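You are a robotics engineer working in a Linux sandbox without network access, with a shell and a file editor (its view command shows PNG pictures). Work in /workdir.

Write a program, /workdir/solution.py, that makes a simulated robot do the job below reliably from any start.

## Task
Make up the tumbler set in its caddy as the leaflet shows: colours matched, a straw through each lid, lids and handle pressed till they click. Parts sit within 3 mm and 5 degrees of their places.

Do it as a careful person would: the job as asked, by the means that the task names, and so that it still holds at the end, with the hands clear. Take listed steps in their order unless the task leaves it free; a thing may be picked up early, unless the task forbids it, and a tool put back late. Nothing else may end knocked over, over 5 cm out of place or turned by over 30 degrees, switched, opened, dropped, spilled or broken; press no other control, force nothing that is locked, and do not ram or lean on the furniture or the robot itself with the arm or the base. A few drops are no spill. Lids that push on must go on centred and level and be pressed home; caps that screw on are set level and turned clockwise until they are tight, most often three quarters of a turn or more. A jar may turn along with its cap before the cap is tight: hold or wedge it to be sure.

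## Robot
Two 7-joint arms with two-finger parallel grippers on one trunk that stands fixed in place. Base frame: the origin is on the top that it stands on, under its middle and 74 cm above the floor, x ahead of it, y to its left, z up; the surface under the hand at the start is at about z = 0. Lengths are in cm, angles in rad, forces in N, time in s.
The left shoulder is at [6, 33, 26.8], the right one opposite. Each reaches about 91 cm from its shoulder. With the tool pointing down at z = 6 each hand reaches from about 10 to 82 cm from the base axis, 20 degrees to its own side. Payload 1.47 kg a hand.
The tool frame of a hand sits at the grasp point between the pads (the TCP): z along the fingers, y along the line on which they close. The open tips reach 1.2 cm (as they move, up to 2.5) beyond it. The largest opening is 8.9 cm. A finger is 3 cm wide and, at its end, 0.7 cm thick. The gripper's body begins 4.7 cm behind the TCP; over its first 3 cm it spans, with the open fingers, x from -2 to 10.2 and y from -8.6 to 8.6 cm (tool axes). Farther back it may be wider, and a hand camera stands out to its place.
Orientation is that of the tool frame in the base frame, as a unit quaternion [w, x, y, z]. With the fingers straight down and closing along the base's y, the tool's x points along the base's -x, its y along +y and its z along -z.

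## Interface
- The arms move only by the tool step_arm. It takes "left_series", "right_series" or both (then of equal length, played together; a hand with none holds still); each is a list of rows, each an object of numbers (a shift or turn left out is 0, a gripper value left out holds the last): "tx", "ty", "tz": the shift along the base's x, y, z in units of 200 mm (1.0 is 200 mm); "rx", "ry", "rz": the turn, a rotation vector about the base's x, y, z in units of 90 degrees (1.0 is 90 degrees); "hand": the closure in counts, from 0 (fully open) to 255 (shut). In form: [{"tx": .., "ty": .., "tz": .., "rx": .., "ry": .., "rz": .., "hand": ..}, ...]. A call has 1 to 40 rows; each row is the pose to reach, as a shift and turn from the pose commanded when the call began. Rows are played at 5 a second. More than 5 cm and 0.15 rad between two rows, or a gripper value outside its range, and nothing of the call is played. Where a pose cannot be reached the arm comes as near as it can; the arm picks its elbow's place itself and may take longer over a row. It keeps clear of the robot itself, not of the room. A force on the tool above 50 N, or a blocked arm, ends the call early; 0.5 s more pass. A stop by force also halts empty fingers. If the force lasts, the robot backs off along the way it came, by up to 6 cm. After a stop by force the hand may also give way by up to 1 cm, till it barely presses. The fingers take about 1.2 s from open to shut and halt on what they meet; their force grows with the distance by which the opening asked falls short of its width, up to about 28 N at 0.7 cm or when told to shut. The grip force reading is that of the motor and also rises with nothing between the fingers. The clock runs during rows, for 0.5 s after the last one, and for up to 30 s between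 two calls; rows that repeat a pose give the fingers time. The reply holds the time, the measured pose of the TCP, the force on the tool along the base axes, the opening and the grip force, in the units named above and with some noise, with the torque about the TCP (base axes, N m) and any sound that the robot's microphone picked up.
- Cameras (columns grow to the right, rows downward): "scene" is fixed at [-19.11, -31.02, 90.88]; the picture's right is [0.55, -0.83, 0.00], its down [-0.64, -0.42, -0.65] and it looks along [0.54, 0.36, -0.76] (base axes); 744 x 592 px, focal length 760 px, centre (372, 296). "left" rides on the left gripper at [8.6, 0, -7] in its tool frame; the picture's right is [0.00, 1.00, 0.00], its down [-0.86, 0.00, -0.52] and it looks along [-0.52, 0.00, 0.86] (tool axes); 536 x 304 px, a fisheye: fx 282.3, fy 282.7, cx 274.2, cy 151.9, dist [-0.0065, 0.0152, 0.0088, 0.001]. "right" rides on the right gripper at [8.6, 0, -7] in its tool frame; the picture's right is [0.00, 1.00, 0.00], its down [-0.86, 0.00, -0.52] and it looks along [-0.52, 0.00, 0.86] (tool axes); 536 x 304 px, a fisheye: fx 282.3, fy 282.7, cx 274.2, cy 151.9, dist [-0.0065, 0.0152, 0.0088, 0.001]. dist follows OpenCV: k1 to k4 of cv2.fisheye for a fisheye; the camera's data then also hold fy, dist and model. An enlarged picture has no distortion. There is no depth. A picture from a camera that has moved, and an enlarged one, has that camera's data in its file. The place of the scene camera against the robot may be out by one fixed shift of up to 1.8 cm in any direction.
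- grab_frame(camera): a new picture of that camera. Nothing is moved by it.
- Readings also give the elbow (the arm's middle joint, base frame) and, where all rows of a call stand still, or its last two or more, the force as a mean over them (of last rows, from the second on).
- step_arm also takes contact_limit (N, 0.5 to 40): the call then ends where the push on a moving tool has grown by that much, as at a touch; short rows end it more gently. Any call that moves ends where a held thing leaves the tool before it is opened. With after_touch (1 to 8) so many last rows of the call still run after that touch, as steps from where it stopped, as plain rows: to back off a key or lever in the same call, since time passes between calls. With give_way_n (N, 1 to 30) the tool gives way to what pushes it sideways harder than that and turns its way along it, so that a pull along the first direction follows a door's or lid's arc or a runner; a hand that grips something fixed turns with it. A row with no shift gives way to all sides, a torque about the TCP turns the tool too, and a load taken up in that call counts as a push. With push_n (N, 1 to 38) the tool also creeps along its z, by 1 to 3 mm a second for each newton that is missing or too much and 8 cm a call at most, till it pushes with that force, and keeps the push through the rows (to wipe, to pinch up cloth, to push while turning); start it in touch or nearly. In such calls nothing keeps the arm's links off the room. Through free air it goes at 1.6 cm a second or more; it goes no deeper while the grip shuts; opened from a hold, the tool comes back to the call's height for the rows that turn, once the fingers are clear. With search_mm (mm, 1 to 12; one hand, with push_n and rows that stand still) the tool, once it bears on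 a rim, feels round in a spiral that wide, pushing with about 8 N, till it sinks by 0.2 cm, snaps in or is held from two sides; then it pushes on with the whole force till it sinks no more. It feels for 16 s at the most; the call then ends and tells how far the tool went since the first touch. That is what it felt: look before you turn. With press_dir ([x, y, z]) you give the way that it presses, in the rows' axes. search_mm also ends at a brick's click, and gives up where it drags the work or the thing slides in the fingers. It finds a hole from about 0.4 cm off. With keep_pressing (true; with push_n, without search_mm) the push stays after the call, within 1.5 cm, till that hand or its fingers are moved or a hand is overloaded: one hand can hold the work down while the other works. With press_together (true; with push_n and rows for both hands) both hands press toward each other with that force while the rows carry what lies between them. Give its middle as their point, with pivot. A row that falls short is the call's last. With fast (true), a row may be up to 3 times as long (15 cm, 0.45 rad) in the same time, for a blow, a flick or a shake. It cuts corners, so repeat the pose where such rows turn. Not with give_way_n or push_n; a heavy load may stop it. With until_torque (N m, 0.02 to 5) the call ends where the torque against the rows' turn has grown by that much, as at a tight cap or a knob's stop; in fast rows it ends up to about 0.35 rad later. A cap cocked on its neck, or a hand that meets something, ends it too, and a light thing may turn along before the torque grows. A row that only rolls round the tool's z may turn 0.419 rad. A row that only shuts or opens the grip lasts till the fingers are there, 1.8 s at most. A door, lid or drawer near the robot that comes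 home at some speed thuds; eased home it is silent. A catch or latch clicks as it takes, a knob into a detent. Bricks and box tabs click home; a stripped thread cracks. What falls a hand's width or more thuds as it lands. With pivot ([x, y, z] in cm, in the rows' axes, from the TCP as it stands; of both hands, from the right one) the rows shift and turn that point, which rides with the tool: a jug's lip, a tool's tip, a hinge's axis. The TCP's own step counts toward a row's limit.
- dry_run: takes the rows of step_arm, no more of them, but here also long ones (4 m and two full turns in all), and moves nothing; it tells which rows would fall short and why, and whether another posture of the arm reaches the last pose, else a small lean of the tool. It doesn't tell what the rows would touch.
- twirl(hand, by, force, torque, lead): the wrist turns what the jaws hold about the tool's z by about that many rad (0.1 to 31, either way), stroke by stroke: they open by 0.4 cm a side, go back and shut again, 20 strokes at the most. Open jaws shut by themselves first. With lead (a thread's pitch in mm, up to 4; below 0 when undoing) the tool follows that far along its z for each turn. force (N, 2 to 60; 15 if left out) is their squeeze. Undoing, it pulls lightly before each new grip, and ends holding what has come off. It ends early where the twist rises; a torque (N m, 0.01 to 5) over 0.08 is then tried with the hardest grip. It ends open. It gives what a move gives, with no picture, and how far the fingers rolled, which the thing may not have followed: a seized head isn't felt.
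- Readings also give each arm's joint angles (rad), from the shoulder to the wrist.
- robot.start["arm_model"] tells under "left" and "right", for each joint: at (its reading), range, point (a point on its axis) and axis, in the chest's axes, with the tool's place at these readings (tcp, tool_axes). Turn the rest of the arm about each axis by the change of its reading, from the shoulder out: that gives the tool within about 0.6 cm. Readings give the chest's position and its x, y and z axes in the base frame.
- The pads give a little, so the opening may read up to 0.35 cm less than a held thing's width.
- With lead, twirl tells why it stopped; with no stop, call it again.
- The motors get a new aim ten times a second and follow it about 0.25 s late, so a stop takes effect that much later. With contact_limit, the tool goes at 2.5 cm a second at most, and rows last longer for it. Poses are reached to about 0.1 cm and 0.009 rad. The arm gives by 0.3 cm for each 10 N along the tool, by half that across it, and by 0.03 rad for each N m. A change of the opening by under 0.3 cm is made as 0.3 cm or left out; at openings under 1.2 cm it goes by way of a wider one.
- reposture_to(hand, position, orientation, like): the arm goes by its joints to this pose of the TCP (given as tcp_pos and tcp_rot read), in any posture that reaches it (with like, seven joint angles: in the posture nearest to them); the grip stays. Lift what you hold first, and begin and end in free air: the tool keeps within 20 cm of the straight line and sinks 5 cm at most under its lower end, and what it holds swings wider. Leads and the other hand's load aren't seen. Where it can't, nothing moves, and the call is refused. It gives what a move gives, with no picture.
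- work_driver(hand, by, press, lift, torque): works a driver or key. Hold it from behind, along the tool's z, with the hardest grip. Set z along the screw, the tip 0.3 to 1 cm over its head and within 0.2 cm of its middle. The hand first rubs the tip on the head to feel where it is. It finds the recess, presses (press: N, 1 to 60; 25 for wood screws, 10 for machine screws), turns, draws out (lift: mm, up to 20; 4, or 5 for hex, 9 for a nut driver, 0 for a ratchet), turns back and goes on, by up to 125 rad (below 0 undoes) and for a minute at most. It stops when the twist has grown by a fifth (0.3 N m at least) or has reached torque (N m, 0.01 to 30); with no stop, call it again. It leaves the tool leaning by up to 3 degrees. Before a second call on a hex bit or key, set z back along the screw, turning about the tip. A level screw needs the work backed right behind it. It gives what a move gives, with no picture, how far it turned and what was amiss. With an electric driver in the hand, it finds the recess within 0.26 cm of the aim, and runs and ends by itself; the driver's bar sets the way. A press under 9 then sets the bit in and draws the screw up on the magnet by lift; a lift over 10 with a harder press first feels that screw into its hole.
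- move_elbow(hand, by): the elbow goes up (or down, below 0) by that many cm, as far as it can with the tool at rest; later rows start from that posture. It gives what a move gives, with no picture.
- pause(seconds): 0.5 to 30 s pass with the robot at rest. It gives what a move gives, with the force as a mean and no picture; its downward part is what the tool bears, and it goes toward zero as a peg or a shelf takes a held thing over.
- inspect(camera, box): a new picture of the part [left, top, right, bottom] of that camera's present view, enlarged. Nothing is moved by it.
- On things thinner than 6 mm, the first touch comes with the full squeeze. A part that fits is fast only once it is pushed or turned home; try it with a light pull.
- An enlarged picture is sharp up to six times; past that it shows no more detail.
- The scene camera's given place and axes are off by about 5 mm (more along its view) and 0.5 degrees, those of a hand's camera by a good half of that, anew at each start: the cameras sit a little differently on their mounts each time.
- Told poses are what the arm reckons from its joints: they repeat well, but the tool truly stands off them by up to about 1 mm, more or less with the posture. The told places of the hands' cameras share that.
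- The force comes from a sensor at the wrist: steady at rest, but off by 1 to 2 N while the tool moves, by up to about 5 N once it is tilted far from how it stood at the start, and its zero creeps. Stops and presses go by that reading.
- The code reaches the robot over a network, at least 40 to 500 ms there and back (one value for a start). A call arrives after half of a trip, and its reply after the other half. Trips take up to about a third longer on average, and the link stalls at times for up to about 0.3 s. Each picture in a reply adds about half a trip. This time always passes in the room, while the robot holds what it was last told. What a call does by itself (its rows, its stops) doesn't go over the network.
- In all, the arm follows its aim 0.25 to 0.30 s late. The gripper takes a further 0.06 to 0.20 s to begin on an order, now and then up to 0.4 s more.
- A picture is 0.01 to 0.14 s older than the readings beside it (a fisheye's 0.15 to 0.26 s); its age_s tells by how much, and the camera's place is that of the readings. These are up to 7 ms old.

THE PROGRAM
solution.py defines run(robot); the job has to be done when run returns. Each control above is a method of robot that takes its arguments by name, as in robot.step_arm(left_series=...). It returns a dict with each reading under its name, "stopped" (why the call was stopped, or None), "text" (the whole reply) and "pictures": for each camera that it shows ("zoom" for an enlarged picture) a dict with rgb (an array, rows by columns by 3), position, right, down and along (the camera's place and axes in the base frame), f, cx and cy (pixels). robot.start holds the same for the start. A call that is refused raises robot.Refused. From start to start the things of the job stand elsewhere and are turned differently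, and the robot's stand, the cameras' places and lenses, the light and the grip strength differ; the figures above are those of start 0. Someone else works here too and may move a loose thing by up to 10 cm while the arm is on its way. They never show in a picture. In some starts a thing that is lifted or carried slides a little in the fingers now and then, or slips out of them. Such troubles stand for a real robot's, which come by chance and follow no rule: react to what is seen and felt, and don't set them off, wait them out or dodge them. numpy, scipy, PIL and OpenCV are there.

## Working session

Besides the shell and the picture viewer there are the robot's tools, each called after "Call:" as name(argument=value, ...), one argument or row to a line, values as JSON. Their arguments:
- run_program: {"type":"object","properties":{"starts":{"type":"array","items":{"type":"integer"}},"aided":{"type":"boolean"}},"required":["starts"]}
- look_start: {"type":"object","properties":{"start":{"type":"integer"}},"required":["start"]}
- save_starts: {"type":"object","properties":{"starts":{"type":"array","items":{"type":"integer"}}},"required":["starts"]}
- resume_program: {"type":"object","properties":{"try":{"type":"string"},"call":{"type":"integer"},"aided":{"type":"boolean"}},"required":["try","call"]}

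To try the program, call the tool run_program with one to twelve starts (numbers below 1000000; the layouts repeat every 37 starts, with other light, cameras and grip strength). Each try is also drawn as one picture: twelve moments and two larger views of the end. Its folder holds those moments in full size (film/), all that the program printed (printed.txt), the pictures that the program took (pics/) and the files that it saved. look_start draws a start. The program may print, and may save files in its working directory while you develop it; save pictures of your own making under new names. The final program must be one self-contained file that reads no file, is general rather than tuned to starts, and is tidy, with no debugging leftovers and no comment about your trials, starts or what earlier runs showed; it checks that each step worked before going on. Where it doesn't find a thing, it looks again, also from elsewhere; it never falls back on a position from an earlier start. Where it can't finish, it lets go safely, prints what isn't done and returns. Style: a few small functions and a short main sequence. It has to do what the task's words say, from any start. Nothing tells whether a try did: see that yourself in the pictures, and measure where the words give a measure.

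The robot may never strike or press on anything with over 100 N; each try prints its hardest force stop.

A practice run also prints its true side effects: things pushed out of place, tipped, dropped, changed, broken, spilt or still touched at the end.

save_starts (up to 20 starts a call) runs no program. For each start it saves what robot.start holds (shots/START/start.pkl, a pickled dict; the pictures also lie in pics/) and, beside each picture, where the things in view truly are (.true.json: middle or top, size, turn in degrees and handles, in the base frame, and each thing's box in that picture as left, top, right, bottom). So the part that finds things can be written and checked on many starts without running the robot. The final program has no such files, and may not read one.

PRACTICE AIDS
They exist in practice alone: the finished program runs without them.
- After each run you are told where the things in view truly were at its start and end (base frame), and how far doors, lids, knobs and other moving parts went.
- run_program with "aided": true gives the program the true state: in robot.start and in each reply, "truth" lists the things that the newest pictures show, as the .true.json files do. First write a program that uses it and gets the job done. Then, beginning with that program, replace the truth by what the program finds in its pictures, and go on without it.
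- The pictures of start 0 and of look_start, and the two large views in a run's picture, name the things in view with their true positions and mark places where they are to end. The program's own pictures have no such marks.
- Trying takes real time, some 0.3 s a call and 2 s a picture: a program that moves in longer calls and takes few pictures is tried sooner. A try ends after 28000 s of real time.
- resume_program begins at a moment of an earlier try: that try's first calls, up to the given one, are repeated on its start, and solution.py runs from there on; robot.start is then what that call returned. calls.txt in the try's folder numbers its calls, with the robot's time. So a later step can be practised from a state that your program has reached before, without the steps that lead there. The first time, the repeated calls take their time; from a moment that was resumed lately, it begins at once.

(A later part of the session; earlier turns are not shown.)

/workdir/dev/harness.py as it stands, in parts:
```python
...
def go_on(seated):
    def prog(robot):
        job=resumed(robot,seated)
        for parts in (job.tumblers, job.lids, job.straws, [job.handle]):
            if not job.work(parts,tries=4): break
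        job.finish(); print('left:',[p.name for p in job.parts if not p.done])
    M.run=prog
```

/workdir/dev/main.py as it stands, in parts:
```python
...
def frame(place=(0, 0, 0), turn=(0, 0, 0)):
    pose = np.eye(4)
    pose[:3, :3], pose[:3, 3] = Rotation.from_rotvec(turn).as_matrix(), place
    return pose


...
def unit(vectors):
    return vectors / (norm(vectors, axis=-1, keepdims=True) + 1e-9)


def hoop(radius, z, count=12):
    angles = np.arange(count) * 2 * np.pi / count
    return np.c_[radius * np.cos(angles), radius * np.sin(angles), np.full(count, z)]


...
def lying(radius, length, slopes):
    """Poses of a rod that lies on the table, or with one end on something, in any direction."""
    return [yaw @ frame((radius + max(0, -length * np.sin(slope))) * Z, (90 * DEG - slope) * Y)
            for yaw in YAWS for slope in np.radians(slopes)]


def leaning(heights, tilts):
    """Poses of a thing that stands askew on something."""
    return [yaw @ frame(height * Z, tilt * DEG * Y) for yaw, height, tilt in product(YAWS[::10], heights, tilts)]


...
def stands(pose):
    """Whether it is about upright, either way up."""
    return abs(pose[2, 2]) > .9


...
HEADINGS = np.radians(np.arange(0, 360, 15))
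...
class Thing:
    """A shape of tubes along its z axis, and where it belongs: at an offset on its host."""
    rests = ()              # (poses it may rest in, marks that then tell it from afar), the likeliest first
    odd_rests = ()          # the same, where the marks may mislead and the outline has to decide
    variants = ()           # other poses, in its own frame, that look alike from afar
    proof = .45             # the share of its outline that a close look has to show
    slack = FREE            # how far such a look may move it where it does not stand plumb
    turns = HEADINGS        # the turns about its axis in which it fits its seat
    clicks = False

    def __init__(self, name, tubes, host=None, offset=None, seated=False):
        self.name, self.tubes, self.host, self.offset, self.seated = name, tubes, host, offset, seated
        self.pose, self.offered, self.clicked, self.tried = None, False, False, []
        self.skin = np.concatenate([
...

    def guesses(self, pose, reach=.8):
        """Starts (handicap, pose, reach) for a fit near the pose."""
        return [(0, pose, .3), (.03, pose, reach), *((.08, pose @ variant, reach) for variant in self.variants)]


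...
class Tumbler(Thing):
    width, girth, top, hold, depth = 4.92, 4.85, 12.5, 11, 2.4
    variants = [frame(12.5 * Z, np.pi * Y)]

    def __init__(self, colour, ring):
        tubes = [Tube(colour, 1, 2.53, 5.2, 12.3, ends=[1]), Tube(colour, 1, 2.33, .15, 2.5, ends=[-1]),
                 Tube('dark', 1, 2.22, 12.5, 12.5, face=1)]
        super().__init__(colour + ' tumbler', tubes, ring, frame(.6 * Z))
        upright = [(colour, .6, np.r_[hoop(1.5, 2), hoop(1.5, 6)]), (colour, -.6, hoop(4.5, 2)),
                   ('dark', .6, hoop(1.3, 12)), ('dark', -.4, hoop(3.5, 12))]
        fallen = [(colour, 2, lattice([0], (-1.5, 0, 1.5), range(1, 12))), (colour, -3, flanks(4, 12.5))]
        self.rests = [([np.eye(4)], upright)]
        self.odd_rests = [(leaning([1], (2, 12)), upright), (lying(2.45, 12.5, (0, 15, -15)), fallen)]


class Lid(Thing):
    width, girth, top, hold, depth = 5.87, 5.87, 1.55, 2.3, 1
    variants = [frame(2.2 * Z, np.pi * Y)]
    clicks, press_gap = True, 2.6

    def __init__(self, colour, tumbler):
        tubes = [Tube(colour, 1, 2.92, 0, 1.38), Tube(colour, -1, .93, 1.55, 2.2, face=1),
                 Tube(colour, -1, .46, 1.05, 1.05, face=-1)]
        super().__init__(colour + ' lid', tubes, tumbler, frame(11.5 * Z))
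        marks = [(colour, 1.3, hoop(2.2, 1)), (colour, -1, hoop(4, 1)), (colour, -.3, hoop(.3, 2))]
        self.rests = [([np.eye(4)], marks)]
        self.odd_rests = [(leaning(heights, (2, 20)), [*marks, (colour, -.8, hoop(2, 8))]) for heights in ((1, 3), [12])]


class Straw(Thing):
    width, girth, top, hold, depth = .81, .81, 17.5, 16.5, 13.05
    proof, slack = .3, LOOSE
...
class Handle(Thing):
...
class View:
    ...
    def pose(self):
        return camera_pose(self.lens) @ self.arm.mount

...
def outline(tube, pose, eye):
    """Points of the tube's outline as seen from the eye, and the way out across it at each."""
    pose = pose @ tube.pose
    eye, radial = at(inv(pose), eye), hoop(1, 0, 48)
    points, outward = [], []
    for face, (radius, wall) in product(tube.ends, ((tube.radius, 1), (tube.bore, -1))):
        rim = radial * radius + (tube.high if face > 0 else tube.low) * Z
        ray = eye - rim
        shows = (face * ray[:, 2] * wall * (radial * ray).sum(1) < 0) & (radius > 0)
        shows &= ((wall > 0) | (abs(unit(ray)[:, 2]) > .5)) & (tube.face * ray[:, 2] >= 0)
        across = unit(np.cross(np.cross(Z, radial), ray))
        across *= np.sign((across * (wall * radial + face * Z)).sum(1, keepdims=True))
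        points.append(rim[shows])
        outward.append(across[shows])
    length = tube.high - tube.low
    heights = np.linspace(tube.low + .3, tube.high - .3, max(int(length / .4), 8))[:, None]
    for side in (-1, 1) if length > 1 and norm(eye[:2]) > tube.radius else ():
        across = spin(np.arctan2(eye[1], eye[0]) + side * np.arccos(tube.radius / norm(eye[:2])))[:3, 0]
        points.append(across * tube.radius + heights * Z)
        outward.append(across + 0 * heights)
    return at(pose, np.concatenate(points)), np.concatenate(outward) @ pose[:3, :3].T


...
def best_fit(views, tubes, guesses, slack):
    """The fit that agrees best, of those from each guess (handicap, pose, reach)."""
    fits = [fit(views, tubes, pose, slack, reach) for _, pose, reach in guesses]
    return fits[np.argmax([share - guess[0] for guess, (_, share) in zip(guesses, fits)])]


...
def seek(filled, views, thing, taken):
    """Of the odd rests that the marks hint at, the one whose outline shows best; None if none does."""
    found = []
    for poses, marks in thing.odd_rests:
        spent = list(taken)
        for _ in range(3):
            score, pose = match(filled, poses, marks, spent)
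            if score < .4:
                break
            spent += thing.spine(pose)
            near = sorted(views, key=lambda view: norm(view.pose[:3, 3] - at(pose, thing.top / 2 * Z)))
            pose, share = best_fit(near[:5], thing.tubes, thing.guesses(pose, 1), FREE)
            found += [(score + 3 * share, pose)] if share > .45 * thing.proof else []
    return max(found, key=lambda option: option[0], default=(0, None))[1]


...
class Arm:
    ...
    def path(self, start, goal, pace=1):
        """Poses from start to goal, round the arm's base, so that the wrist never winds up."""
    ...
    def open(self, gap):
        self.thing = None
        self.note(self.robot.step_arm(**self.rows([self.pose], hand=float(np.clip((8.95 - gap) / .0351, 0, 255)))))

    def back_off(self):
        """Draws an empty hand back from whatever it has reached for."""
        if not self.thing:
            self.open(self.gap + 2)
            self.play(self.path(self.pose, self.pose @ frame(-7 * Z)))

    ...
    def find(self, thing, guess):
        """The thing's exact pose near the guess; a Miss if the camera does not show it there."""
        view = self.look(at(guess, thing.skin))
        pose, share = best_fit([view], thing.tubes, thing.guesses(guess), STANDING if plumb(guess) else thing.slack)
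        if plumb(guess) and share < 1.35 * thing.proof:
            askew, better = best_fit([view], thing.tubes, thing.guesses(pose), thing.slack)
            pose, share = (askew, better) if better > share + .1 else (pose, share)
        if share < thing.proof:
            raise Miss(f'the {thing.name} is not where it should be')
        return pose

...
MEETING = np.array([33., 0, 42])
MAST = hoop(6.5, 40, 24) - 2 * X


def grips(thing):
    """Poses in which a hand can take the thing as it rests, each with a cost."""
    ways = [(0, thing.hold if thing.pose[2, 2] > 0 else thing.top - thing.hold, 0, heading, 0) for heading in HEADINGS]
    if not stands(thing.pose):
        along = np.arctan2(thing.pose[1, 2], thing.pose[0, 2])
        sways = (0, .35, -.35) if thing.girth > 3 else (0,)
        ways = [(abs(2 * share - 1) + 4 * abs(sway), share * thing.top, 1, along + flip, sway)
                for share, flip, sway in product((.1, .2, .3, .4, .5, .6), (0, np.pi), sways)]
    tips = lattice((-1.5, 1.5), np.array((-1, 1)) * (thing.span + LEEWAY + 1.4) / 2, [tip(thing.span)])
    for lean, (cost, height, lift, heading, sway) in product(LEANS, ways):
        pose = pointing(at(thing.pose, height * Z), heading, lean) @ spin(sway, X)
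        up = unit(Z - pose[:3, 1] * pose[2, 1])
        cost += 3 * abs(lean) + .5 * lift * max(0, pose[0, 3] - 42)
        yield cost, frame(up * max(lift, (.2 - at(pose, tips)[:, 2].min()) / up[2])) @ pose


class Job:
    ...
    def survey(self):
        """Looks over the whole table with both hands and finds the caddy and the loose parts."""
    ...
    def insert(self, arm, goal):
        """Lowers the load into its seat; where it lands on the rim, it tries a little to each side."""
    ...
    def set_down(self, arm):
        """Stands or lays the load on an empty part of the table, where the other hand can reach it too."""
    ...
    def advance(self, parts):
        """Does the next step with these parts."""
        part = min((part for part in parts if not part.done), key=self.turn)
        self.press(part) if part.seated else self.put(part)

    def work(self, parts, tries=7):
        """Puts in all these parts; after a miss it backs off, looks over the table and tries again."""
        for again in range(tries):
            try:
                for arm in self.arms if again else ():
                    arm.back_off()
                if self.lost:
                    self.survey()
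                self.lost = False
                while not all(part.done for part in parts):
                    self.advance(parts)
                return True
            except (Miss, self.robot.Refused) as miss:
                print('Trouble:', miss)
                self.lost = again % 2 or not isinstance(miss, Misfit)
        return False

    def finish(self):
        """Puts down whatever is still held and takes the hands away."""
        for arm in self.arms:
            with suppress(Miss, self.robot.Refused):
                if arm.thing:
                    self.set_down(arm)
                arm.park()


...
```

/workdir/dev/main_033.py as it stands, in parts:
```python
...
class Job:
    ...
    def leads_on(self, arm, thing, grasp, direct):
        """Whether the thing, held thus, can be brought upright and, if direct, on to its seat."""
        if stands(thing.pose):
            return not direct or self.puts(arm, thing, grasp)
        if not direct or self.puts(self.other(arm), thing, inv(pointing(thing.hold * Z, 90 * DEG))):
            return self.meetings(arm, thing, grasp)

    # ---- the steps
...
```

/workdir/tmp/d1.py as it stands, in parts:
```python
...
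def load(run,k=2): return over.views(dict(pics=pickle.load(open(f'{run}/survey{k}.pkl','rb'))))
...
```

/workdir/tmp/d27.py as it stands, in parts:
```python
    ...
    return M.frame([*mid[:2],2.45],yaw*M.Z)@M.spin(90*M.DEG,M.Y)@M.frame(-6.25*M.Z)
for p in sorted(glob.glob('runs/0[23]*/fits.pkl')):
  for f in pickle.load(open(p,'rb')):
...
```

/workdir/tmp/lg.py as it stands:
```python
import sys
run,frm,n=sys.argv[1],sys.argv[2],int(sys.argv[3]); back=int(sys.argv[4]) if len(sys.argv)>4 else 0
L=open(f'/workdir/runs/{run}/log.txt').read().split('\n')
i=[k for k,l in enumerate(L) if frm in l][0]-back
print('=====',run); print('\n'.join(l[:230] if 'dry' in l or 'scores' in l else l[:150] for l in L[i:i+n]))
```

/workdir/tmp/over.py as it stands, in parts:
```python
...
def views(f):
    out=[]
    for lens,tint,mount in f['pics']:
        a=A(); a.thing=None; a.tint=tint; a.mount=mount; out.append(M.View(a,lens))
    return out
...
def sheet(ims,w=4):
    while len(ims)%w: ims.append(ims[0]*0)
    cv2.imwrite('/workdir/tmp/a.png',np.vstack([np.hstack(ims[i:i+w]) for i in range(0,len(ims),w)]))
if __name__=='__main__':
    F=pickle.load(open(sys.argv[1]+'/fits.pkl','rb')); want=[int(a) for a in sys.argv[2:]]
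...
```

```bash
cd /workdir && python - <<'E'
p='dev/main.py'; s=open(p).read()
def rep(a,b,n=1):
    global s
    assert s.count(a)==n,(s.count(a),a); s=s.replace(a,b)
rep('''    variants = ()           # other poses, in its own frame, that look alike from afar
''','')
rep("    proof = .45  ","    proof = .5   ")
rep('''    def guesses(self, pose, reach=.8):
        """Starts (handicap, pose, reach) for a fit near the pose."""
        return [(0, pose, .3), (.03, pose, reach), *((.08, pose @ variant, reach) for variant in self.variants)]
''','''    def likenesses(self, pose):
        """Other poses that look like this one from afar."""
        return []

    def guesses(self, pose, reach=.8):
        """Starts (handicap, pose, reach) for a fit near the pose."""
        return [(0, pose, .3), (.03, pose, reach), *((.08, other, reach) for other in self.likenesses(pose))]
''')
rep("    variants = [frame(12.5 * Z, np.pi * Y)]\n","")
rep("    variants = [frame(2.2 * Z, np.pi * Y)]\n","")
rep('''(lying(2.45, 12.5, (0, 15, -15)), fallen)]
''','''(lying(2.45, 12.5, (0, 15, -15)), fallen)]

    def likenesses(self, pose):
        return [] if stands(pose) else [pose @ frame(12.5 * Z, np.pi * Y)]
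''')
rep('''for heights in ((1, 3), [12])]
''','''for heights in ((1, 3), [12])]

    def likenesses(self, pose):
        return [pose @ frame(2.2 * Z, np.pi * Y)]
''')
rep('''        shows &= ((wall > 0) | (abs(unit(ray)[:, 2]) > .5)) & (tube.face * ray[:, 2] >= 0)
''','''        steep = unit(ray)[:, 2]
        shows &= ((wall > 0) | (abs(steep) > .5)) & ((tube.face == 0) | (tube.face * steep > .35))
''')
rep("share > .45 * thing.proof","share > .4 * thing.proof")
rep("share < 1.35 * thing.proof","share < 1.3 * thing.proof")
rep("if better > share + .1 else","if better > share + .1 and abs(askew[2, 2]) < .998 else")
open(p,'w').write(s)
E
cat > tmp/d30.py <<'E'
import sys,glob; sys.path.insert(0,'/workdir/tmp')
from over import *
from multiprocessing import Pool
def one(p):
  out=[]; n=0
  for f in pickle.load(open(p,'rb')):
    if f['who'] in('pick','confirm','place') and abs(f['pose'][0][1][2,2])>.9999 and tuple(f['slack'])==M.STANDING and f['tubes'][0][2] in(2.92,2.53,.4,.8):
        V=views(f); r=f['tubes'][0][2]; T=M.Handle(None) if r==.8 else {2.92:M.Lid,2.53:M.Tumbler,.4:M.Straw}[r](f['tubes'][0][0],None); g=f['pose'][0][1]
        P,q=M.best_fit(V,T.tubes,T.guesses(g),M.STANDING); tag='%s%s%s%d'%(p[5:16].replace('start',''),f['who'][:2],T.name.split()[-1][0],f['n']); n+=1
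        if P[2,2]*f['out'][2,2]<0: out.append('FLIP '+tag)
        if q<1.3*T.proof:
            A,b=M.best_fit(V,T.tubes,T.guesses(P),T.slack); t=np.degrees(np.arccos(abs(A[2,2])))
            if b>q+.1 and t>2.5 or q<T.proof and f['q']>.3: out.append('%s %.2f>%.2f t%.0f'%(tag,q,b,t))
  return n,out
if __name__=='__main__':
    R=Pool(4).map(one,sorted(glob.glob('runs/0[23]*/fits.pkl'))); print(sum(r[0] for r in R),'; '.join(sum((r[1] for r in R),[])))
E
python tmp/d30.py
```

```text
1182 020_20plt45 0.64>0.90 t3; FLIP 020_9/pil34; 027_24plt28 0.65>0.85 t3; FLIP 033_29pil31; FLIP 033_29pil34; FLIP 033_29pil37; FLIP 033_29pil38; 033_29plt39 0.65>0.91 t3; 033_33plt22 0.64>0.85 t3; FLIP 033_33pil30; FLIP 033_33pil31; FLIP 033_33col34; FLIP 033_33col35; FLIP 033_33col38; FLIP 033_33col39; FLIP 033_33col42; FLIP 033_33col43; FLIP 033_33col46; FLIP 033_36pil34; FLIP 033_36pil35; FLIP 033_36col46; FLIP 033_36col47; FLIP 033_36col52; FLIP 033_36col53; FLIP 033_36col57; 036_14cot24 0.53>0.88 t3; 036_14pit25 0.50>0.77 t7; 036_14pit26 0.32>0.77 t6
```

```bash
cd /workdir && sed -i 's/abs(askew\[2, 2\]) < .998/abs(askew[2, 2]) < .996/' dev/main.py && cat > solution.py <<'E'
import sys
sys.path.insert(0,'/workdir/dev')
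import harness as H
H.ONLY+=['blue lid']
H.go_on(['tumbler','pink lid','green lid']); run=H.run
E
```

```text
(no output)
```

Call:
resume_program(
  try="037_start4",
  call=228,
  aided=true,
)

```text
start 4: the program ran to its end; ended at 710 s after 115 calls; force stops 0; side effects: none; picture: runs/038_start4/film.png
truly, at the start (base frame, cm): tumbler caddy middle [34.8, -8.1, 2.0], turned -100.0 degrees; straw tumbler middle [31.1, 15.9, 6.3], turned -92.0 degrees; steel straw middle [25.9, -30.7, 9.4], turned -128.0 degrees; straw tumbler middle [49.8, 9.2, 6.3], turned -52.0 degrees; steel straw middle [22.9, -34.6, 9.4], turned -128.0 degrees; straw tumbler middle [21.9, 28.1, 6.3], turned -36.0 degrees; steel straw middle [19.8, -38.6, 9.4], turned -128.0 degrees; straw lid middle [16.5, -17.2, 1.1], turned -14.0 degrees; straw lid middle [42.1, 22.2, 1.1], turned -43.0 degrees; straw lid middle [17.0, 4.0, 1.1], turned -138.0 degrees; caddy handle middle [39.8, -33.6, 0.8], turned -20.0 degrees; straw block middle [21.4, -36.6, 2.3], turned -128.0 degrees; tumbler leaflet middle [61.6, -24.4, 13.3], turned -83.0 degrees
truly, at the end (base frame, cm): tumbler caddy middle [35.0, -8.3, 2.0], turned -100.0 degrees; straw tumbler middle [33.0, -2.9, 6.9], turned -115.0 degrees; steel straw middle [25.9, -30.7, 9.4], turned -128.0 degrees; straw tumbler middle [40.8, -9.3, 6.9], turned 59.0 degrees; steel straw middle [22.9, -34.6, 9.4], turned -128.0 degrees; straw tumbler middle [31.4, -12.7, 6.9], turned -166.0 degrees; steel straw middle [19.8, -38.6, 9.4], turned -128.0 degrees; straw lid middle [33.0, -2.9, 13.2], turned -26.0 degrees; straw lid middle [40.8, -9.3, 13.2], turned -70.0 degrees; straw lid middle [31.4, -12.7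, 13.2], turned -82.0 degrees; caddy handle middle [39.8, -33.6, 0.8], turned -20.0 degrees
left: ['pink straw', 'green straw', 'blue straw', 'handle']
real 230 s
```

```bash
cd /workdir && cp dev/main.py dev/main_038.py && python - <<'E'
p='dev/main.py'; s=open(p).read()
def rep(a,b,n=1):
    global s
    assert s.count(a)==n,(s.count(a),a); s=s.replace(a,b)
rep('''        self.odd_rests = [(leaning(heights, (2, 20)), [*marks, (colour, -.8, hoop(2, 8))]) for heights in ((1, 3), [12])]
''','''        marks = [*marks, (colour, -.8, hoop(2, 8))]
        self.odd_rests = [(leaning((1, 3), (2, 20)), marks), (leaning([12], (2, 20)), marks)]
''')
rep('''    ways = [(0, thing.hold if thing.pose[2, 2] > 0 else thing.top - thing.hold, 0, heading, 0) for heading in HEADINGS]
    if not stands(thing.pose):
''','''    if stands(thing.pose):
        height = thing.hold if thing.pose[2, 2] > 0 else thing.top - thing.hold
        ways = [(0, height, 0, heading, 0) for heading in HEADINGS]
    else:
''')
i=s.index('    def work(self'); j=s.index('    def finish(self')
s=s[:i]+'''    def regroup(self, misses):
        """Draws the empty hands back after a miss; a load that keeps failing is put down, to be taken anew."""
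        for arm in self.arms:
            arm.back_off()
        for arm in self.arms:
            if arm.thing and misses % 4 == 0:
                self.set_down(arm)

    def work(self, parts):
        """Puts in all these parts; after a miss it backs off, looks over the table and tries again."""
        for misses in range(TRIES):
            try:
                if misses:
                    self.regroup(misses)
                if self.lost:
                    self.survey()
                self.lost = False
                while not all(part.done for part in parts):
                    self.advance(parts)
                return True
            except (Miss, self.robot.Refused) as miss:
                print('Trouble:', miss)
                self.lost = misses % 2 or not isinstance(miss, Misfit)
        return False

'''+s[j:]
rep("MAST = hoop(6.5, 40, 24) - 2 * X\n","MAST = hoop(6.5, 40, 24) - 2 * X\nTRIES = 9               # for each kind of part\n")
open(p,'w').write(s)
p='dev/harness.py'; s=open(p).read()
s=s.replace("            if not job.work(parts,tries=4): break","            M.TRIES=5\n            if not job.work(parts): break")
open(p,'w').write(s)
E
awk 'length>120{print FILENAME": "FNR": "length}' dev/main.py; python -m pyflakes dev/main.py 2>&1 | head; cp tmp/stub.py solution.py; cat solution.py; wc -l dev/main.py
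```

```text
python3.13: No module named pyflakes
import sys
sys.path.insert(0,'/workdir/dev')
from harness import run
1048 dev/main.py
```

Call:
run_program(
  starts=[58,59,66,67,70,73,37,39,46,49,52,56],
  aided=true,
)

```text
start 58: the program ran to its end; ended at 653 s after 358 calls; force stops 0; side effects: none; picture: runs/039_start58/film.png
truly, at the start (base frame, cm): tumbler caddy middle [35.4, 19.8, 2.0], turned 98.0 degrees; straw tumbler middle [29.4, 44.7, 6.3], turned 31.0 degrees; steel straw middle [40.5, -11.5, 9.4], turned -77.0 degrees; straw tumbler middle [18.9, 39.8, 6.3], turned 56.0 degrees; steel straw middle [41.6, -16.3, 9.4], turned -77.0 degrees; straw tumbler middle [49.5, 55.0, 6.3], turned -134.0 degrees; steel straw middle [42.7, -21.2, 9.4], turned -77.0 degrees; straw lid middle [26.2, -7.2, 1.1], turned 20.0 degrees; straw lid middle [42.2, 39.3, 1.1], turned 29.0 degrees; straw lid middle [12.8, 8.1, 1.1], turned -177.0 degrees; caddy handle middle [32.9, 3.0, 0.8], turned -97.0 degrees; straw block middle [42.2, -18.8, 2.3], turned -77.0 degrees; tumbler leaflet middle [63.3, 7.8, 13.3], turned -91.0 degrees; tumbler box middle [60.9, 42.3, 9.5], turned -90.0 degrees
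truly, at the end (base frame, cm): tumbler caddy middle [35.4, 19.7, 2.0], turned 98.0 degrees; straw tumbler middle [39.0, 15.1, 6.9], turned -21.0 degrees; steel straw middle [38.9, 15.1, 10.0], turned -115.0 degrees; straw tumbler middle [29.6, 18.9, 6.9], turned 18.0 degrees; steel straw middle [37.5, 25.0, 10.0], turned -54.0 degrees; straw tumbler middle [37.5, 25.1, 6.9], turned 100.0 degrees; steel straw middle [29.5, 18.9, 10.0], turned -86.0 degrees; straw lid middle [39.0, 15.1, 13.2], turned 43.0 degrees; straw lid middle [29.6, 18.9, 13.2], turned -22.0 degrees; straw lid middle [37.5, 25.1, 13.2], turned -123.0 degrees; caddy handle middle [35.4, 19.7, 12.2], turned 98.0 degrees
The set is made up.
real 795 s

start 59: the program ran to its end; ended at 998 s after 515 calls; force stops 0; side effects: none; picture: runs/039_start59/film.png
truly, at the start (base frame, cm): tumbler caddy middle [38.3, 17.4, 2.0], turned -95.0 degrees; straw tumbler middle [36.9, 34.8, 6.3], turned 169.0 degrees; steel straw middle [33.5, -8.0, 9.4], turned -90.0 degrees; straw tumbler middle [22.6, 23.3, 6.3], turned 117.0 degrees; steel straw middle [33.5, -13.0, 9.4], turned -90.0 degrees; straw tumbler middle [44.7, 39.9, 6.3], turned -175.0 degrees; steel straw middle [33.5, -18.0, 9.4], turned -90.0 degrees; straw lid middle [42.8, -9.9, 1.1], turned -142.0 degrees; straw lid middle [19.5, 40.2, 1.1], turned -143.0 degrees; straw lid middle [43.9, 52.0, 1.1], turned -51.0 degrees; caddy handle middle [18.8, -14.5, 0.8], turned 26.0 degrees; straw block middle [33.5, -15.5, 2.3], turned -90.0 degrees; tumbler leaflet middle [62.4, 13.9, 13.3], turned -85.0 degrees; tumbler box middle [60.9, 42.3, 9.5], turned -90.0 degrees; tumbler box middle [60.9, 51.2, 9.5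], turned -91.0 degrees; tumbler box middle [70.0, 42.3, 9.5], turned -93.0 degrees
truly, at the end (base frame, cm): tumbler caddy middle [38.3, 17.1, 2.0], turned -94.0 degrees; straw tumbler middle [35.8, 22.3, 6.9], turned 148.0 degrees; steel straw middle [35.0, 12.2, 10.0], turned -67.0 degrees; straw tumbler middle [44.2, 16.6, 6.9], turned 38.0 degrees; steel straw middle [44.2, 16.5, 10.0], turned -50.0 degrees; straw tumbler middle [35.1, 12.2, 6.9], turned 93.0 degrees; steel straw middle [35.7, 22.3, 10.0], turned -68.0 degrees; straw lid middle [35.8, 22.3, 13.2], turned 7.0 degrees; straw lid middle [44.2, 16.6, 13.2], turned 77.0 degrees; straw lid middle [35.1, 12.2, 13.2], turned -139.0 degrees; caddy handle middle [38.3, 17.1, 12.2], turned 85.0 degrees
 174   330 STOP stopped in row 5 (right hand): the held thing left the
Trouble: the green lid slipped out of the fingers
Trouble: the left hand did not get through: stopped in row 3 (left han
Trouble: the handle cannot be passed on
The set is made up.
real 1063 s

start 66: the program ran to its end; ended at 961 s after 429 calls; force stops 0; side effects: none; picture: runs/039_start66/film.png
truly, at the start (base frame, cm): tumbler caddy middle [38.0, -0.9, 2.0], turned 166.0 degrees; straw tumbler middle [29.9, 28.7, 6.3], turned 33.0 degrees; steel straw middle [31.7, -18.5, 9.4], turned -85.0 degrees; straw tumbler middle [45.1, 30.6, 6.3], turned 90.0 degrees; steel straw middle [32.1, -23.5, 9.4], turned -85.0 degrees; straw tumbler middle [34.8, 41.4, 6.3], turned 89.0 degrees; steel straw middle [32.5, -28.4, 9.4], turned -85.0 degrees; straw lid middle [18.1, -16.6, 1.1], turned -6.0 degrees; straw lid middle [20.3, 32.2, 1.1], turned -122.0 degrees; straw lid middle [14.3, -2.9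, 1.1], turned -152.0 degrees; caddy handle middle [43.2, -28.7, 0.8], turned 15.0 degrees; straw block middle [32.3, -25.9, 2.3], turned -85.0 degrees; tumbler leaflet middle [61.0, 0.1, 13.3], turned -90.0 degrees; tumbler box middle [60.9, 32.3, 9.5], turned -90.0 degrees
truly, at the end (base frame, cm): tumbler caddy middle [38.0, -1.1, 2.0], turned 166.0 degrees; straw tumbler middle [43.6, 0.5, 6.9], turned -26.0 degrees; steel straw middle [33.9, 2.8, 10.0], turned -68.0 degrees; straw tumbler middle [36.7, -6.7, 6.9], turned -54.0 degrees; steel straw middle [36.7, -6.8, 10.0], turned -132.0 degrees; straw tumbler middle [33.9, 2.9, 6.9], turned 31.0 degrees; steel straw middle [43.6, 0.4, 10.0], turned -70.0 degrees; straw lid middle [43.6, 0.5, 13.2], turned 40.0 degrees; straw lid middle [36.7, -6.7, 13.2], turned -110.0 degrees; straw lid middle [33.9, 2.9, 13.2], turned -135.0 degrees; caddy handle middle [38.0, -1.1, 12.2], turned 166.0 degrees
  68   153 STOP stopped in row 5 (left hand): the held thing left the
Trouble: the pink tumbler slipped out of the fingers
The set is made up.
real 1005 s

start 67: the program ran to its end; ended at 953 s after 421 calls; force stops 0; side effects: none; picture: runs/039_start67/film.png
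truly, at the start (base frame, cm): tumbler caddy middle [31.5, 10.0, 2.0], turned -149.0 degrees; straw tumbler middle [18.7, 38.2, 6.3], turned 28.0 degrees; steel straw middle [33.5, -8.9, 9.4], turned -87.0 degrees; straw tumbler middle [47.2, 32.1, 6.3], turned 59.0 degrees; steel straw middle [33.8, -13.9, 9.4], turned -87.0 degrees; straw tumbler middle [35.5, 39.5, 6.3], turned -129.0 degrees; steel straw middle [34.1, -18.9, 9.4], turned -87.0 degrees; straw lid middle [43.3, -8.2, 1.1], turned -78.0 degrees; straw lid middle [32.4, 50.7, 1.1], turned 136.0 degrees; straw lid middle [35.1, 28.8, 1.1], turned -162.0 degrees; caddy handle middle [15.8, -13.8, 0.8], turned -112.0 degrees; straw block middle [33.9, -16.4, 2.3], turned -87.0 degrees; tumbler leaflet middle [63.3, 12.4, 13.3], turned -87.0 degrees; tumbler box middle [60.9, 42.3, 9.5], turned -90.0 degrees; tumbler box middle [70.0, 42.3, 9.5], turned -93.0 degrees; tumbler box middle [60.9, 51.2, 9.5], turned -91.0 degrees
truly, at the end (base frame, cm): tumbler caddy middle [31.8, 10.0, 2.0], turned -150.0 degrees; straw tumbler middle [34.7, 15.0, 6.9], turned -47.0 degrees; steel straw middle [26.1, 9.9, 10.0], turned -74.0 degrees; straw tumbler middle [34.8, 5.0, 6.9], turned 14.0 degrees; steel straw middle [34.7, 15.0, 10.0], turned -119.0 degrees; straw tumbler middle [26.0, 10.0, 6.9], turned -174.0 degrees; steel straw middle [34.8, 4.9, 10.0], turned -80.0 degrees; straw lid middle [34.7, 15.0, 13.2], turned -108.0 degrees; straw lid middle [34.8, 5.0, 13.2], turned 57.0 degrees; straw lid middle [26.0, 10.0, 13.2], turned -160.0 degrees; caddy handle middle [31.8, 10.0, 12.2], turned 30.0 degrees
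Trouble: the green lid is not where it should be
The set is made up.
real 1008 s

start 70: the program ran to its end; ended at 978 s after 480 calls; force stops 0; side effects: none; picture: runs/039_start70/film.png
truly, at the start (base frame, cm): tumbler caddy middle [20.4, 6.7, 2.0], turned -77.0 degrees; straw tumbler middle [20.3, 32.5, 6.3], turned 90.0 degrees; steel straw middle [32.9, -12.0, 9.4], turned -94.0 degrees; straw tumbler middle [51.6, 28.8, 6.3], turned 126.0 degrees; steel straw middle [32.5, -17.0, 9.4], turned -94.0 degrees; straw tumbler middle [44.9, 10.9, 6.3], turned -86.0 degrees; steel straw middle [32.1, -22.0, 9.4], turned -94.0 degrees; straw lid middle [17.6, -12.1, 1.1], turned 153.0 degrees; straw lid middle [28.2, 35.7, 1.1], turned 159.0 degrees; straw lid middle [35.2, 23.9, 1.1], turned -111.0 degrees; caddy handle middle [44.5, -13.6, 0.8], turned 168.0 degrees; straw block middle [32.3, -19.5, 2.3], turned -94.0 degrees; tumbler leaflet middle [61.9, -0.1, 13.3], turned -92.0 degrees; tumbler box middle [60.9, 42.3, 9.5], turned -90.0 degrees
truly, at the end (base frame, cm): tumbler caddy middle [20.7, 6.6, 2.0], turned -77.0 degrees; straw tumbler middle [16.8, 10.8, 6.9], turned -30.0 degrees; steel straw middle [19.0, 0.9, 10.0], turned -74.0 degrees; straw tumbler middle [26.4, 7.9, 6.9], turned 138.0 degrees; steel straw middle [16.7, 10.6, 10.0], turned -85.0 degrees; straw tumbler middle [19.0, 1.0, 6.9], turned -101.0 degrees; steel straw middle [26.5, 7.8, 10.0], turned -89.0 degrees; straw lid middle [16.8, 10.8, 13.2], turned 152.0 degrees; straw lid middle [26.4, 7.9, 13.2], turned 122.0 degrees; straw lid middle [19.0, 1.0, 13.2], turned 168.0 degrees; caddy handle middle [20.7, 6.6, 12.2], turned 103.0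 degrees
  89   184 STOP stopped in row 6 (left hand): the held thing left the
Trouble: the green tumbler slipped out of the fingers
 196   415 STOP stopped in row 4 (left hand): the held thing left the
Trouble: the pink lid slipped out of the fingers
The set is made up.
real 1057 s

start 73: the program ran to its end; ended at 744 s after 363 calls; force stops 0; side effects: none; picture: runs/039_start73/film.png
truly, at the start (base frame, cm): tumbler caddy middle [28.3, 11.6, 2.0], turned -28.0 degrees; straw tumbler middle [22.8, 34.0, 6.3], turned 122.0 degrees; steel straw middle [21.6, -13.8, 9.4], turned -63.0 degrees; straw tumbler middle [9.7, 1.4, 6.3], turned -40.0 degrees; steel straw middle [23.9, -18.3, 9.4], turned -63.0 degrees; straw tumbler middle [38.2, 41.8, 6.3], turned 132.0 degrees; steel straw middle [26.1, -22.7, 9.4], turned -63.0 degrees; straw lid middle [40.3, -9.4, 1.1], turned -94.0 degrees; straw lid middle [43.7, 32.2, 1.1], turned 131.0 degrees; straw lid middle [29.1, 51.5, 1.1], turned -148.0 degrees; caddy handle middle [33.5, -37.1, 0.8], turned 77.0 degrees; tumbler leaflet middle [57.5, 3.6, 13.3], turned -86.0 degrees; straw block middle [25.0, -20.5, 2.3], turned -63.0 degrees; tumbler box middle [55.9, 37.3, 9.5], turned -90.0 degrees; tumbler box middle [65.0, 37.3, 9.5], turned -93.0 degrees; tumbler box middle [55.9, 46.2, 9.5], turned -91.0 degrees
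truly, at the end (base frame, cm): tumbler caddy middle [28.6, 12.0, 2.0], turned -28.0 degrees; straw tumbler middle [22.9, 11.8, 6.9], turned 51.0 degrees; steel straw middle [31.4, 17.2, 10.0], turned -13.0 degrees; straw tumbler middle [31.4, 17.1, 6.9], turned -38.0 degrees; steel straw middle [22.9, 11.8, 10.0], turned -107.0 degrees; straw tumbler middle [31.7, 7.1, 6.9], turned 73.0 degrees; steel straw middle [31.8, 7.2, 10.0], turned -31.0 degrees; straw lid middle [22.9, 11.8, 13.2], turned -140.0 degrees; straw lid middle [31.4, 17.1, 13.2], turned 163.0 degrees; straw lid middle [31.7, 7.1, 13.2], turned 122.0 degrees; caddy handle middle [28.6, 12.0, 12.2], turned 151.0 degrees
The set is made up.
real 858 s

start 37: the program ran to its end; ended at 1264 s after 585 calls; force stops 0; side effects: none; picture: runs/039_start37/film.png
truly, at the start (base frame, cm): tumbler caddy middle [18.9, 14.2, 2.0], turned -85.0 degrees; straw tumbler middle [42.3, 51.8, 6.3], turned 105.0 degrees; steel straw middle [23.0, -12.5, 9.4], turned -67.0 degrees; straw tumbler middle [24.8, 39.6, 6.3], turned -164.0 degrees; steel straw middle [24.9, -17.1, 9.4], turned -67.0 degrees; straw tumbler middle [28.3, 30.7, 6.3], turned -179.0 degrees; steel straw middle [26.8, -21.8, 9.4], turned -67.0 degrees; straw lid middle [35.9, 2.7, 1.1], turned 173.0 degrees; straw lid middle [50.9, 39.4, 1.1], turned -123.0 degrees; straw lid middle [36.7, 21.3, 1.1], turned 57.0 degrees; caddy handle middle [39.2, -22.0, 0.8], turned -176.0 degrees; tumbler leaflet middle [61.4, 10.6, 13.3], turned -96.0 degrees; straw block middle [25.8, -19.4, 2.3], turned -67.0 degrees; tumbler box middle [60.9, 42.3, 9.5], turned -90.0 degrees; tumbler box middle [70.0, 42.3, 9.5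], turned -93.0 degrees; tumbler box middle [60.9, 51.2, 9.5], turned -91.0 degrees
truly, at the end (base frame, cm): tumbler caddy middle [18.8, 14.2, 2.0], turned -84.0 degrees; straw tumbler middle [15.4, 18.8, 6.9], turned 1.0 degrees; steel straw middle [15.5, 18.9, 10.0], turned 180.0 degrees; straw tumbler middle [24.6, 14.7, 6.9], turned -173.0 degrees; steel straw middle [24.5, 14.7, 10.0], turned -93.0 degrees; straw tumbler middle [16.5, 8.9, 6.9], turned 96.0 degrees; steel straw middle [16.4, 8.8, 10.0], turned 153.0 degrees; straw lid middle [15.4, 18.8, 13.2], turned 150.0 degrees; straw lid middle [24.6, 14.7, 13.2], turned -34.0 degrees; straw lid middle [16.5, 8.9, 13.2], turned -27.0 degrees; caddy handle middle [18.8, 14.2, 12.2], turned 96.0 degrees
Trouble: the pink lid is not where it should be
 190   443 STOP stopped in row 6 (left hand): the held thing left the
Trouble: the pink lid slipped out of the fingers
Trouble: the right hand cannot bring the green straw to its place
Trouble: the right hand did not get through: out of reach
The set is made up.
real 1257 s

start 39: the program ran to its end; ended at 804 s after 383 calls; force stops 0; side effects: none; picture: runs/039_start39/film.png
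truly, at the start (base frame, cm): tumbler caddy middle [18.0, 3.0, 2.0], turned 87.0 degrees; straw tumbler middle [25.4, 27.9, 6.3], turned 45.0 degrees; steel straw middle [34.5, -18.1, 9.4], turned -95.0 degrees; straw tumbler middle [35.2, 31.8, 6.3], turned 115.0 degrees; steel straw middle [34.0, -23.1, 9.4], turned -95.0 degrees; straw tumbler middle [10.5, 23.1, 6.3], turned 72.0 degrees; steel straw middle [33.6, -28.1, 9.4], turned -95.0 degrees; straw lid middle [24.1, -32.6, 1.1], turned 83.0 degrees; straw lid middle [21.2, 39.1, 1.1], turned -70.0 degrees; straw lid middle [45.7, 5.9, 1.1], turned 103.0 degrees; caddy handle middle [37.5, -36.4, 0.8], turned -27.0 degrees; tumbler leaflet middle [61.7, -11.4, 13.3], turned -89.0 degrees; tumbler box middle [60.9, 32.3, 9.5], turned -90.0 degrees; straw block middle [33.8, -25.6, 2.3], turned -95.0 degrees; tumbler box middle [70.0, 32.3, 9.5], turned -93.0 degrees; tumbler box middle [60.9, 41.2, 9.5], turned -91.0 degrees
truly, at the end (base frame, cm): tumbler caddy middle [17.9, 3.6, 2.0], turned 88.0 degrees; straw tumbler middle [20.7, -1.5, 6.9], turned -3.0 degrees; steel straw middle [12.2, 3.8, 10.0], turned -74.0 degrees; straw tumbler middle [12.1, 3.8, 6.9], turned 115.0 degrees; steel straw middle [20.7, -1.6, 10.0], turned -110.0 degrees; straw tumbler middle [21.0, 8.5, 6.9], turned 144.0 degrees; steel straw middle [21.1, 8.5, 10.0], turned -37.0 degrees; straw lid middle [20.7, -1.5, 13.2], turned 122.0 degrees; straw lid middle [12.1, 3.8, 13.2], turned -148.0 degrees; straw lid middle [21.0, 8.5, 13.2], turned 113.0 degrees; caddy handle middle [17.9, 3.6, 12.2], turned 88.0 degrees
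The set is made up.
real 905 s

start 46: the program ran to its end; ended at 877 s after 431 calls; force stops 0; side effects: none; picture: runs/039_start46/film.png
truly, at the start (base frame, cm): tumbler caddy middle [33.7, 4.3, 2.0], turned -91.0 degrees; straw tumbler middle [38.8, 41.0, 6.3], turned 142.0 degrees; steel straw middle [21.8, -22.3, 9.4], turned -72.0 degrees; straw tumbler middle [45.8, 28.3, 6.3], turned 49.0 degrees; steel straw middle [23.4, -27.1, 9.4], turned -72.0 degrees; straw tumbler middle [8.9, 7.6, 6.3], turned -65.0 degrees; steel straw middle [24.9, -31.8, 9.4], turned -72.0 degrees; straw lid middle [10.7, -4.8, 1.1], turned -159.0 degrees; straw lid middle [30.3, 27.8, 1.1], turned -69.0 degrees; straw lid middle [26.1, 43.2, 1.1], turned 49.0 degrees; caddy handle middle [37.1, -26.1, 0.8], turned 177.0 degrees; tumbler leaflet middle [57.6, -5.6, 13.3], turned -86.0 degrees; straw block middle [24.2, -29.4, 2.3], turned -72.0 degrees; tumbler box middle [60.9, 32.3, 9.5], turned -90.0 degrees
truly, at the end (base frame, cm): tumbler caddy middle [33.7, 4.7, 2.0], turned -90.0 degrees; straw tumbler middle [30.8, 9.7, 6.9], turned 82.0 degrees; steel straw middle [30.7, 9.6, 10.0], turned -43.0 degrees; straw tumbler middle [39.4, 4.8, 6.9], turned -45.0 degrees; steel straw middle [39.4, 4.7, 10.0], turned 35.0 degrees; straw tumbler middle [30.8, -0.4, 6.9], turned -67.0 degrees; steel straw middle [30.8, -0.2, 10.0], turned -29.0 degrees; straw lid middle [30.8, 9.7, 13.2], turned -146.0 degrees; straw lid middle [39.4, 4.8, 13.2], turned -70.0 degrees; straw lid middle [30.8, -0.4, 13.2], turned -43.0 degrees; caddy handle middle [33.7, 4.7, 12.2], turned 91.0 degrees
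  66   136 STOP stopped in row 6 (left hand): the held thing left the
Trouble: the pink tumbler slipped out of the fingers
The set is made up.
real 985 s

start 49: the program ran to its end; ended at 794 s after 409 calls; force stops 0; side effects: none; picture: runs/039_start49/film.png
truly, at the start (base frame, cm): tumbler caddy middle [30.3, 3.1, 2.0], turned 175.0 degrees; straw tumbler middle [42.6, 38.6, 6.3], turned -174.0 degrees; steel straw middle [33.5, -18.0, 9.4], turned -90.0 degrees; straw tumbler middle [19.9, 38.3, 6.3], turned 120.0 degrees; steel straw middle [33.5, -23.0, 9.4], turned -90.0 degrees; straw tumbler middle [14.3, 14.6, 6.3], turned 118.0 degrees; steel straw middle [33.5, -28.0, 9.4], turned -90.0 degrees; straw lid middle [19.2, -24.3, 1.1], turned -129.0 degrees; straw lid middle [2.9, 13.8, 1.1], turned -150.0 degrees; straw lid middle [26.2, 20.7, 1.1], turned 145.0 degrees; caddy handle middle [42.1, -22.8, 0.8], turned -166.0 degrees; tumbler leaflet middle [62.3, 0.7, 13.3], turned -93.0 degrees; straw block middle [33.5, -25.5, 2.3], turned -90.0 degrees; tumbler box middle [60.9, 32.3, 9.5], turned -90.0 degrees
truly, at the end (base frame, cm): tumbler caddy middle [30.4, 3.3, 2.0], turned 175.0 degrees; straw tumbler middle [35.7, 5.7, 6.9], turned 67.0 degrees; steel straw middle [29.8, -2.5, 10.0], turned -119.0 degrees; straw tumbler middle [29.9, -2.5, 6.9], turned 84.0 degrees; steel straw middle [25.7, 6.5, 10.0], turned -46.0 degrees; straw tumbler middle [25.7, 6.6, 6.9], turned 127.0 degrees; steel straw middle [35.7, 5.6, 10.0], turned -106.0 degrees; straw lid middle [35.7, 5.7, 13.2], turned -60.0 degrees; straw lid middle [29.9, -2.5, 13.2], turned -70.0 degrees; straw lid middle [25.7, 6.6, 13.2],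 turned 111.0 degrees; caddy handle middle [30.4, 3.3, 12.2], turned 175.0 degrees
 103   194 STOP stopped in row 2 (left hand): the held thing left the
Trouble: the green tumbler slipped out of the fingers
The set is made up.
real 903 s

start 52: the program ran to its end; ended at 835 s after 407 calls; force stops 0; side effects: none; picture: runs/039_start52/film.png
truly, at the start (base frame, cm): tumbler caddy middle [36.7, 16.3, 2.0], turned -82.0 degrees; straw tumbler middle [23.1, 37.4, 6.3], turned 63.0 degrees; steel straw middle [43.5, -9.4, 9.4], turned -115.0 degrees; straw tumbler middle [9.9, 15.0, 6.3], turned -145.0 degrees; steel straw middle [41.4, -13.9, 9.4], turned -115.0 degrees; straw tumbler middle [27.1, 50.8, 6.3], turned -118.0 degrees; steel straw middle [39.2, -18.4, 9.4], turned -115.0 degrees; straw lid middle [17.5, 6.7, 1.1], turned 4.0 degrees; straw lid middle [18.7, 27.1, 1.1], turned 1.0 degrees; straw lid middle [32.3, 33.9, 1.1], turned -81.0 degrees; caddy handle middle [34.2, 2.7, 0.8], turned -58.0 degrees; tumbler leaflet middle [61.8, 4.5, 13.3], turned -88.0 degrees; straw block middle [40.3, -16.2, 2.3], turned -115.0 degrees; tumbler box middle [60.9, 42.3, 9.5], turned -90.0 degrees; tumbler box middle [70.0, 42.3, 9.5], turned -93.0 degrees; tumbler box middle [60.9, 51.2, 9.5], turned -91.0 degrees
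truly, at the end (base frame, cm): tumbler caddy middle [36.6, 16.6, 2.0], turned -82.0 degrees; straw tumbler middle [33.0, 21.2, 6.9], turned -5.0 degrees; steel straw middle [33.1, 21.3, 10.0], turned -112.0 degrees; straw tumbler middle [42.3, 17.5, 6.9], turned -141.0 degrees; steel straw middle [34.6, 11.2, 10.0], turned -98.0 degrees; straw tumbler middle [34.4, 11.2, 6.9], turned 174.0 degrees; steel straw middle [42.4, 17.4, 10.0], turned -106.0 degrees; straw lid middle [33.0, 21.2, 13.2], turned -34.0 degrees; straw lid middle [42.3, 17.5, 13.2], turned -10.0 degrees; straw lid middle [34.4, 11.2, 13.2], turned -128.0 degrees; caddy handle middle [36.6, 16.6, 12.2], turned 99.0 degrees
 319   645 STOP stopped in row 2 (right hand): the held thing left the
Trouble: the handle slipped out of the fingers
The set is made up.
real 927 s

start 56: the program ran to its end; ended at 726 s after 365 calls; force stops 0; side effects: none; picture: runs/039_start56/film.png
truly, at the start (base frame, cm): tumbler caddy middle [32.7, 1.0, 2.0], turned -84.0 degrees; straw tumbler middle [33.0, 33.2, 6.3], turned 5.0 degrees; steel straw middle [33.5, -18.0, 9.4], turned -90.0 degrees; straw tumbler middle [12.4, 12.3, 6.3], turned -51.0 degrees; steel straw middle [33.5, -23.0, 9.4], turned -90.0 degrees; straw tumbler middle [47.5, 29.1, 6.3], turned 99.0 degrees; steel straw middle [33.5, -28.0, 9.4], turned -90.0 degrees; straw lid middle [23.8, -35.5, 1.1], turned -125.0 degrees; straw lid middle [19.0, 31.8, 1.1], turned -153.0 degrees; straw lid middle [32.4, 17.5, 1.1], turned -165.0 degrees; caddy handle middle [43.8, -22.0, 0.8], turned -176.0 degrees; straw block middle [33.5, -25.5, 2.3], turned -90.0 degrees; tumbler leaflet middle [60.3, -8.0, 13.3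], turned -84.0 degrees; tumbler box middle [60.9, 32.3, 9.5], turned -90.0 degrees
truly, at the end (base frame, cm): tumbler caddy middle [32.8, 0.6, 2.0], turned -84.0 degrees; straw tumbler middle [29.4, 5.3, 6.9], turned -49.0 degrees; steel straw middle [30.3, -4.7, 10.0], turned -73.0 degrees; straw tumbler middle [38.5, 1.3, 6.9], turned -16.0 degrees; steel straw middle [38.4, 1.3, 10.0], turned -135.0 degrees; straw tumbler middle [30.4, -4.7, 6.9], turned -16.0 degrees; steel straw middle [29.3, 5.4, 10.0], turned -36.0 degrees; straw lid middle [29.4, 5.3, 13.2], turned -30.0 degrees; straw lid middle [38.5, 1.3, 13.2], turned 107.0 degrees; straw lid middle [30.4, -4.7, 13.2], turned -149.0 degrees; caddy handle middle [32.8, 0.6, 12.2], turned 96.0 degrees
 161   333 STOP stopped in row 2 (right hand): the held thing left the
The set is made up.
real 845 s
```

```bash
cd /workdir; F='s/ F \[.*\] j/ j/; s/  */ /g; s/ps:.*hh/hh/'; python tmp/lg.py 039_start59 'left hand did not get' 60 8 | grep -v "seek\|scores\|locate_caddy" | sed "$F" | cut -c1-200 | head -32; python tmp/lg.py 039_start56 'held thing left' 12 7 | sed "$F"
```

```text
===== 039_start59
 207 396 gl:(51.0,10.0) bl:(44.0,52.0) hh:(13.7,-4.2 ax[ 0.44 -0.9 0. ])
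 207 396 pick green lid
 207 396 costs [ 6.68 7.75 9.79 9.99 10.23]
 208 396 dry (r34 az-30 z42 roll-60 t0,0) (r62 az44 z30 roll136 t-0,0) (r62 az44 z2 roll136 t-0,0) right hand would fall short: row 7, 8, 9, 10, 11, 12 (row 7: joint 7 at its end (1 is at the shoulder
 215 423 fit#34 pick q0.77 d[-0.13 -0.32 2.2 ] t[ 0. 180. 0.] -> [50.87 9.68 2.2 ]
Trouble: the left hand did not get through: stopped in row 3 (left hand): the force on the tool changed by as much as was asked; the commanded pose no
 220 432 survey
 247 484 fallen [('w lid', [50.9, 9.8, 1.1], 87.0, 180), ('andle', [18.8, -14.5, 0.8], 26.0, 90)]
 247 484 gl:(51.5,10.0) bl:(44.0,52.0) hh:(13.7,-4.2 ax[ 0.44 -0.9 -0. ])
 247 484 pick green lid
 247 484 costs [6.77 7.44 8.55 8.94 8.99]
 248 484 dry (r34 az-34 z40 roll-56 t-0,0) (r63 az43 z30 roll137 t-0,0) (r63 az43 z2 roll137 t-0,0) right hand would fall short: row 7, 8, 9, 10, 11, 12 (row 7: joint 7 at its end (1 is at the shoulde
 250 500 dry (r30 az75 z40 roll0 t-0,-0) (r51 az-27 z30 roll-138 t-0,-0) (r51 az-27 z2 roll-138 t-0,-0) left hand would fall short: row 7, 8, 9 (row 7: joint 7 at its end (1 is at the shoulder); short
 256 517 fit#38 pick q1.00 d[-0.74 -0.21 2.2 ] t[ 0. 180. 0.] -> [50.76 9.79 2.2 ]
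 258 523 touch right False [50.74 9.8 2.78] roll 16 tilt [ -0.13 -30.06 0. ] gap 7.63 j [0.4 0.6 0.3]
 259 523 fit#39 pick q1.00 d[-0.07 0.04 0. ] t[0. 0. 0.] -> [50.83 9.83 2.2 ]
 260 525 seize right None [50.84 9.82 2.71] roll 16 tilt [ 0.23 -30.09 -0. ] gap 5.87 j [0.4 0.6 0.3]
 262 528 hand_over right
 270 544 fit#40 hand_over q0.91 d[0.02 0.33 0.04] t[-0.5 0.7 -0. ] -> [33.3 -0.72 41.57]
 273 550 seize left None [33.21 1.57 42.2 ] roll 38 tilt [-73.66 -17.89 -0. ] gap 5.87 j [ 0.6 -0.7 -0.1]
 276 558 place left
 279 562 fit#41 place q0.74 d[-0.02 -0.1 0. ] t[0. 0. 0.] -> [35.96 22.06 0.6 ]
 280 562 fit#42 regard q0.96 d[-0.03 -0.14 -0.12] t[ 0. -0.1 0. ] -> [32.64 25.53 29.1 ]
 280 562 held green lid truth-est [-0.13 0.16 0.07] tilt 1 est 0.0
 282 570 foot [0.03 0.07 3.5 ]
 283 574 touch left True [35.99 21.97 14.41] roll -29 tilt [-0.26 0.01 -0. ] gap 5.87 j [ 0.4 -0.4 -0.1]
 283 574 foot [-0.01 -0.09 0.05]
 286 576 fit#43 confirm q0.91 d[ 0.01 -0.01 0. ] t[0. 0. 0.] -> [35.97 22.07 12.1 ]
 286 576 press green lid
 291 581 fit#44 confirm q0.87 d[0.04 0.01 0. ] t[0. 0. 0.] -> [35.93 22.09 12.1 ]
 294 590 touch left True [36. 22.08 16.27] roll 1 tilt [-0.13 0.09 0. ] gap 2.56 j [ 0.3 -0.4 0. ]
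===== 039_start56
 141 296 foot [ 0.02 -0.05 0.32]
 144 299 fit#26 confirm q0.86 d[0.04 0.11 0. ] t[0. 0. 0.] -> [38.55 1.51 12.1 ]
 144 299 press pink lid
 152 317 fit#27 confirm q0.90 d[-0.1 -0.11 0. ] t[0. 0. 0.] -> [38.44 1.28 12.1 ]
 155 327 touch right True [38.42 1.3 16.14] roll 4 tilt [-0.05 -0.1 -0. ] gap 2.6 j [0.2 0.1 0.6]
 160 332 heard: snap
 160 332 click at [38.36 1.39 15.89] F [-1.5 -1.2 16.1]
 161 333 STOP stopped in row 2 (right hand): the held thing left the tool; the commanded pose is now the measured one
 161 333 pick green lid
 161 333 costs [1.46 2.38 2.38 2.41 2.41]
 167 349 fit#28 pick q0.98 d[ 0.08 -0.09 0. ] t[0. 0. 0.] -> [ 23.58 -35.59 0. ]
 169 355 touch right False [ 23.6 -35.59 2.62] roll -22 tilt [ 0.11 14.66 -0. ] gap 7.6 j [-0.3 -0.4 0. ]
```

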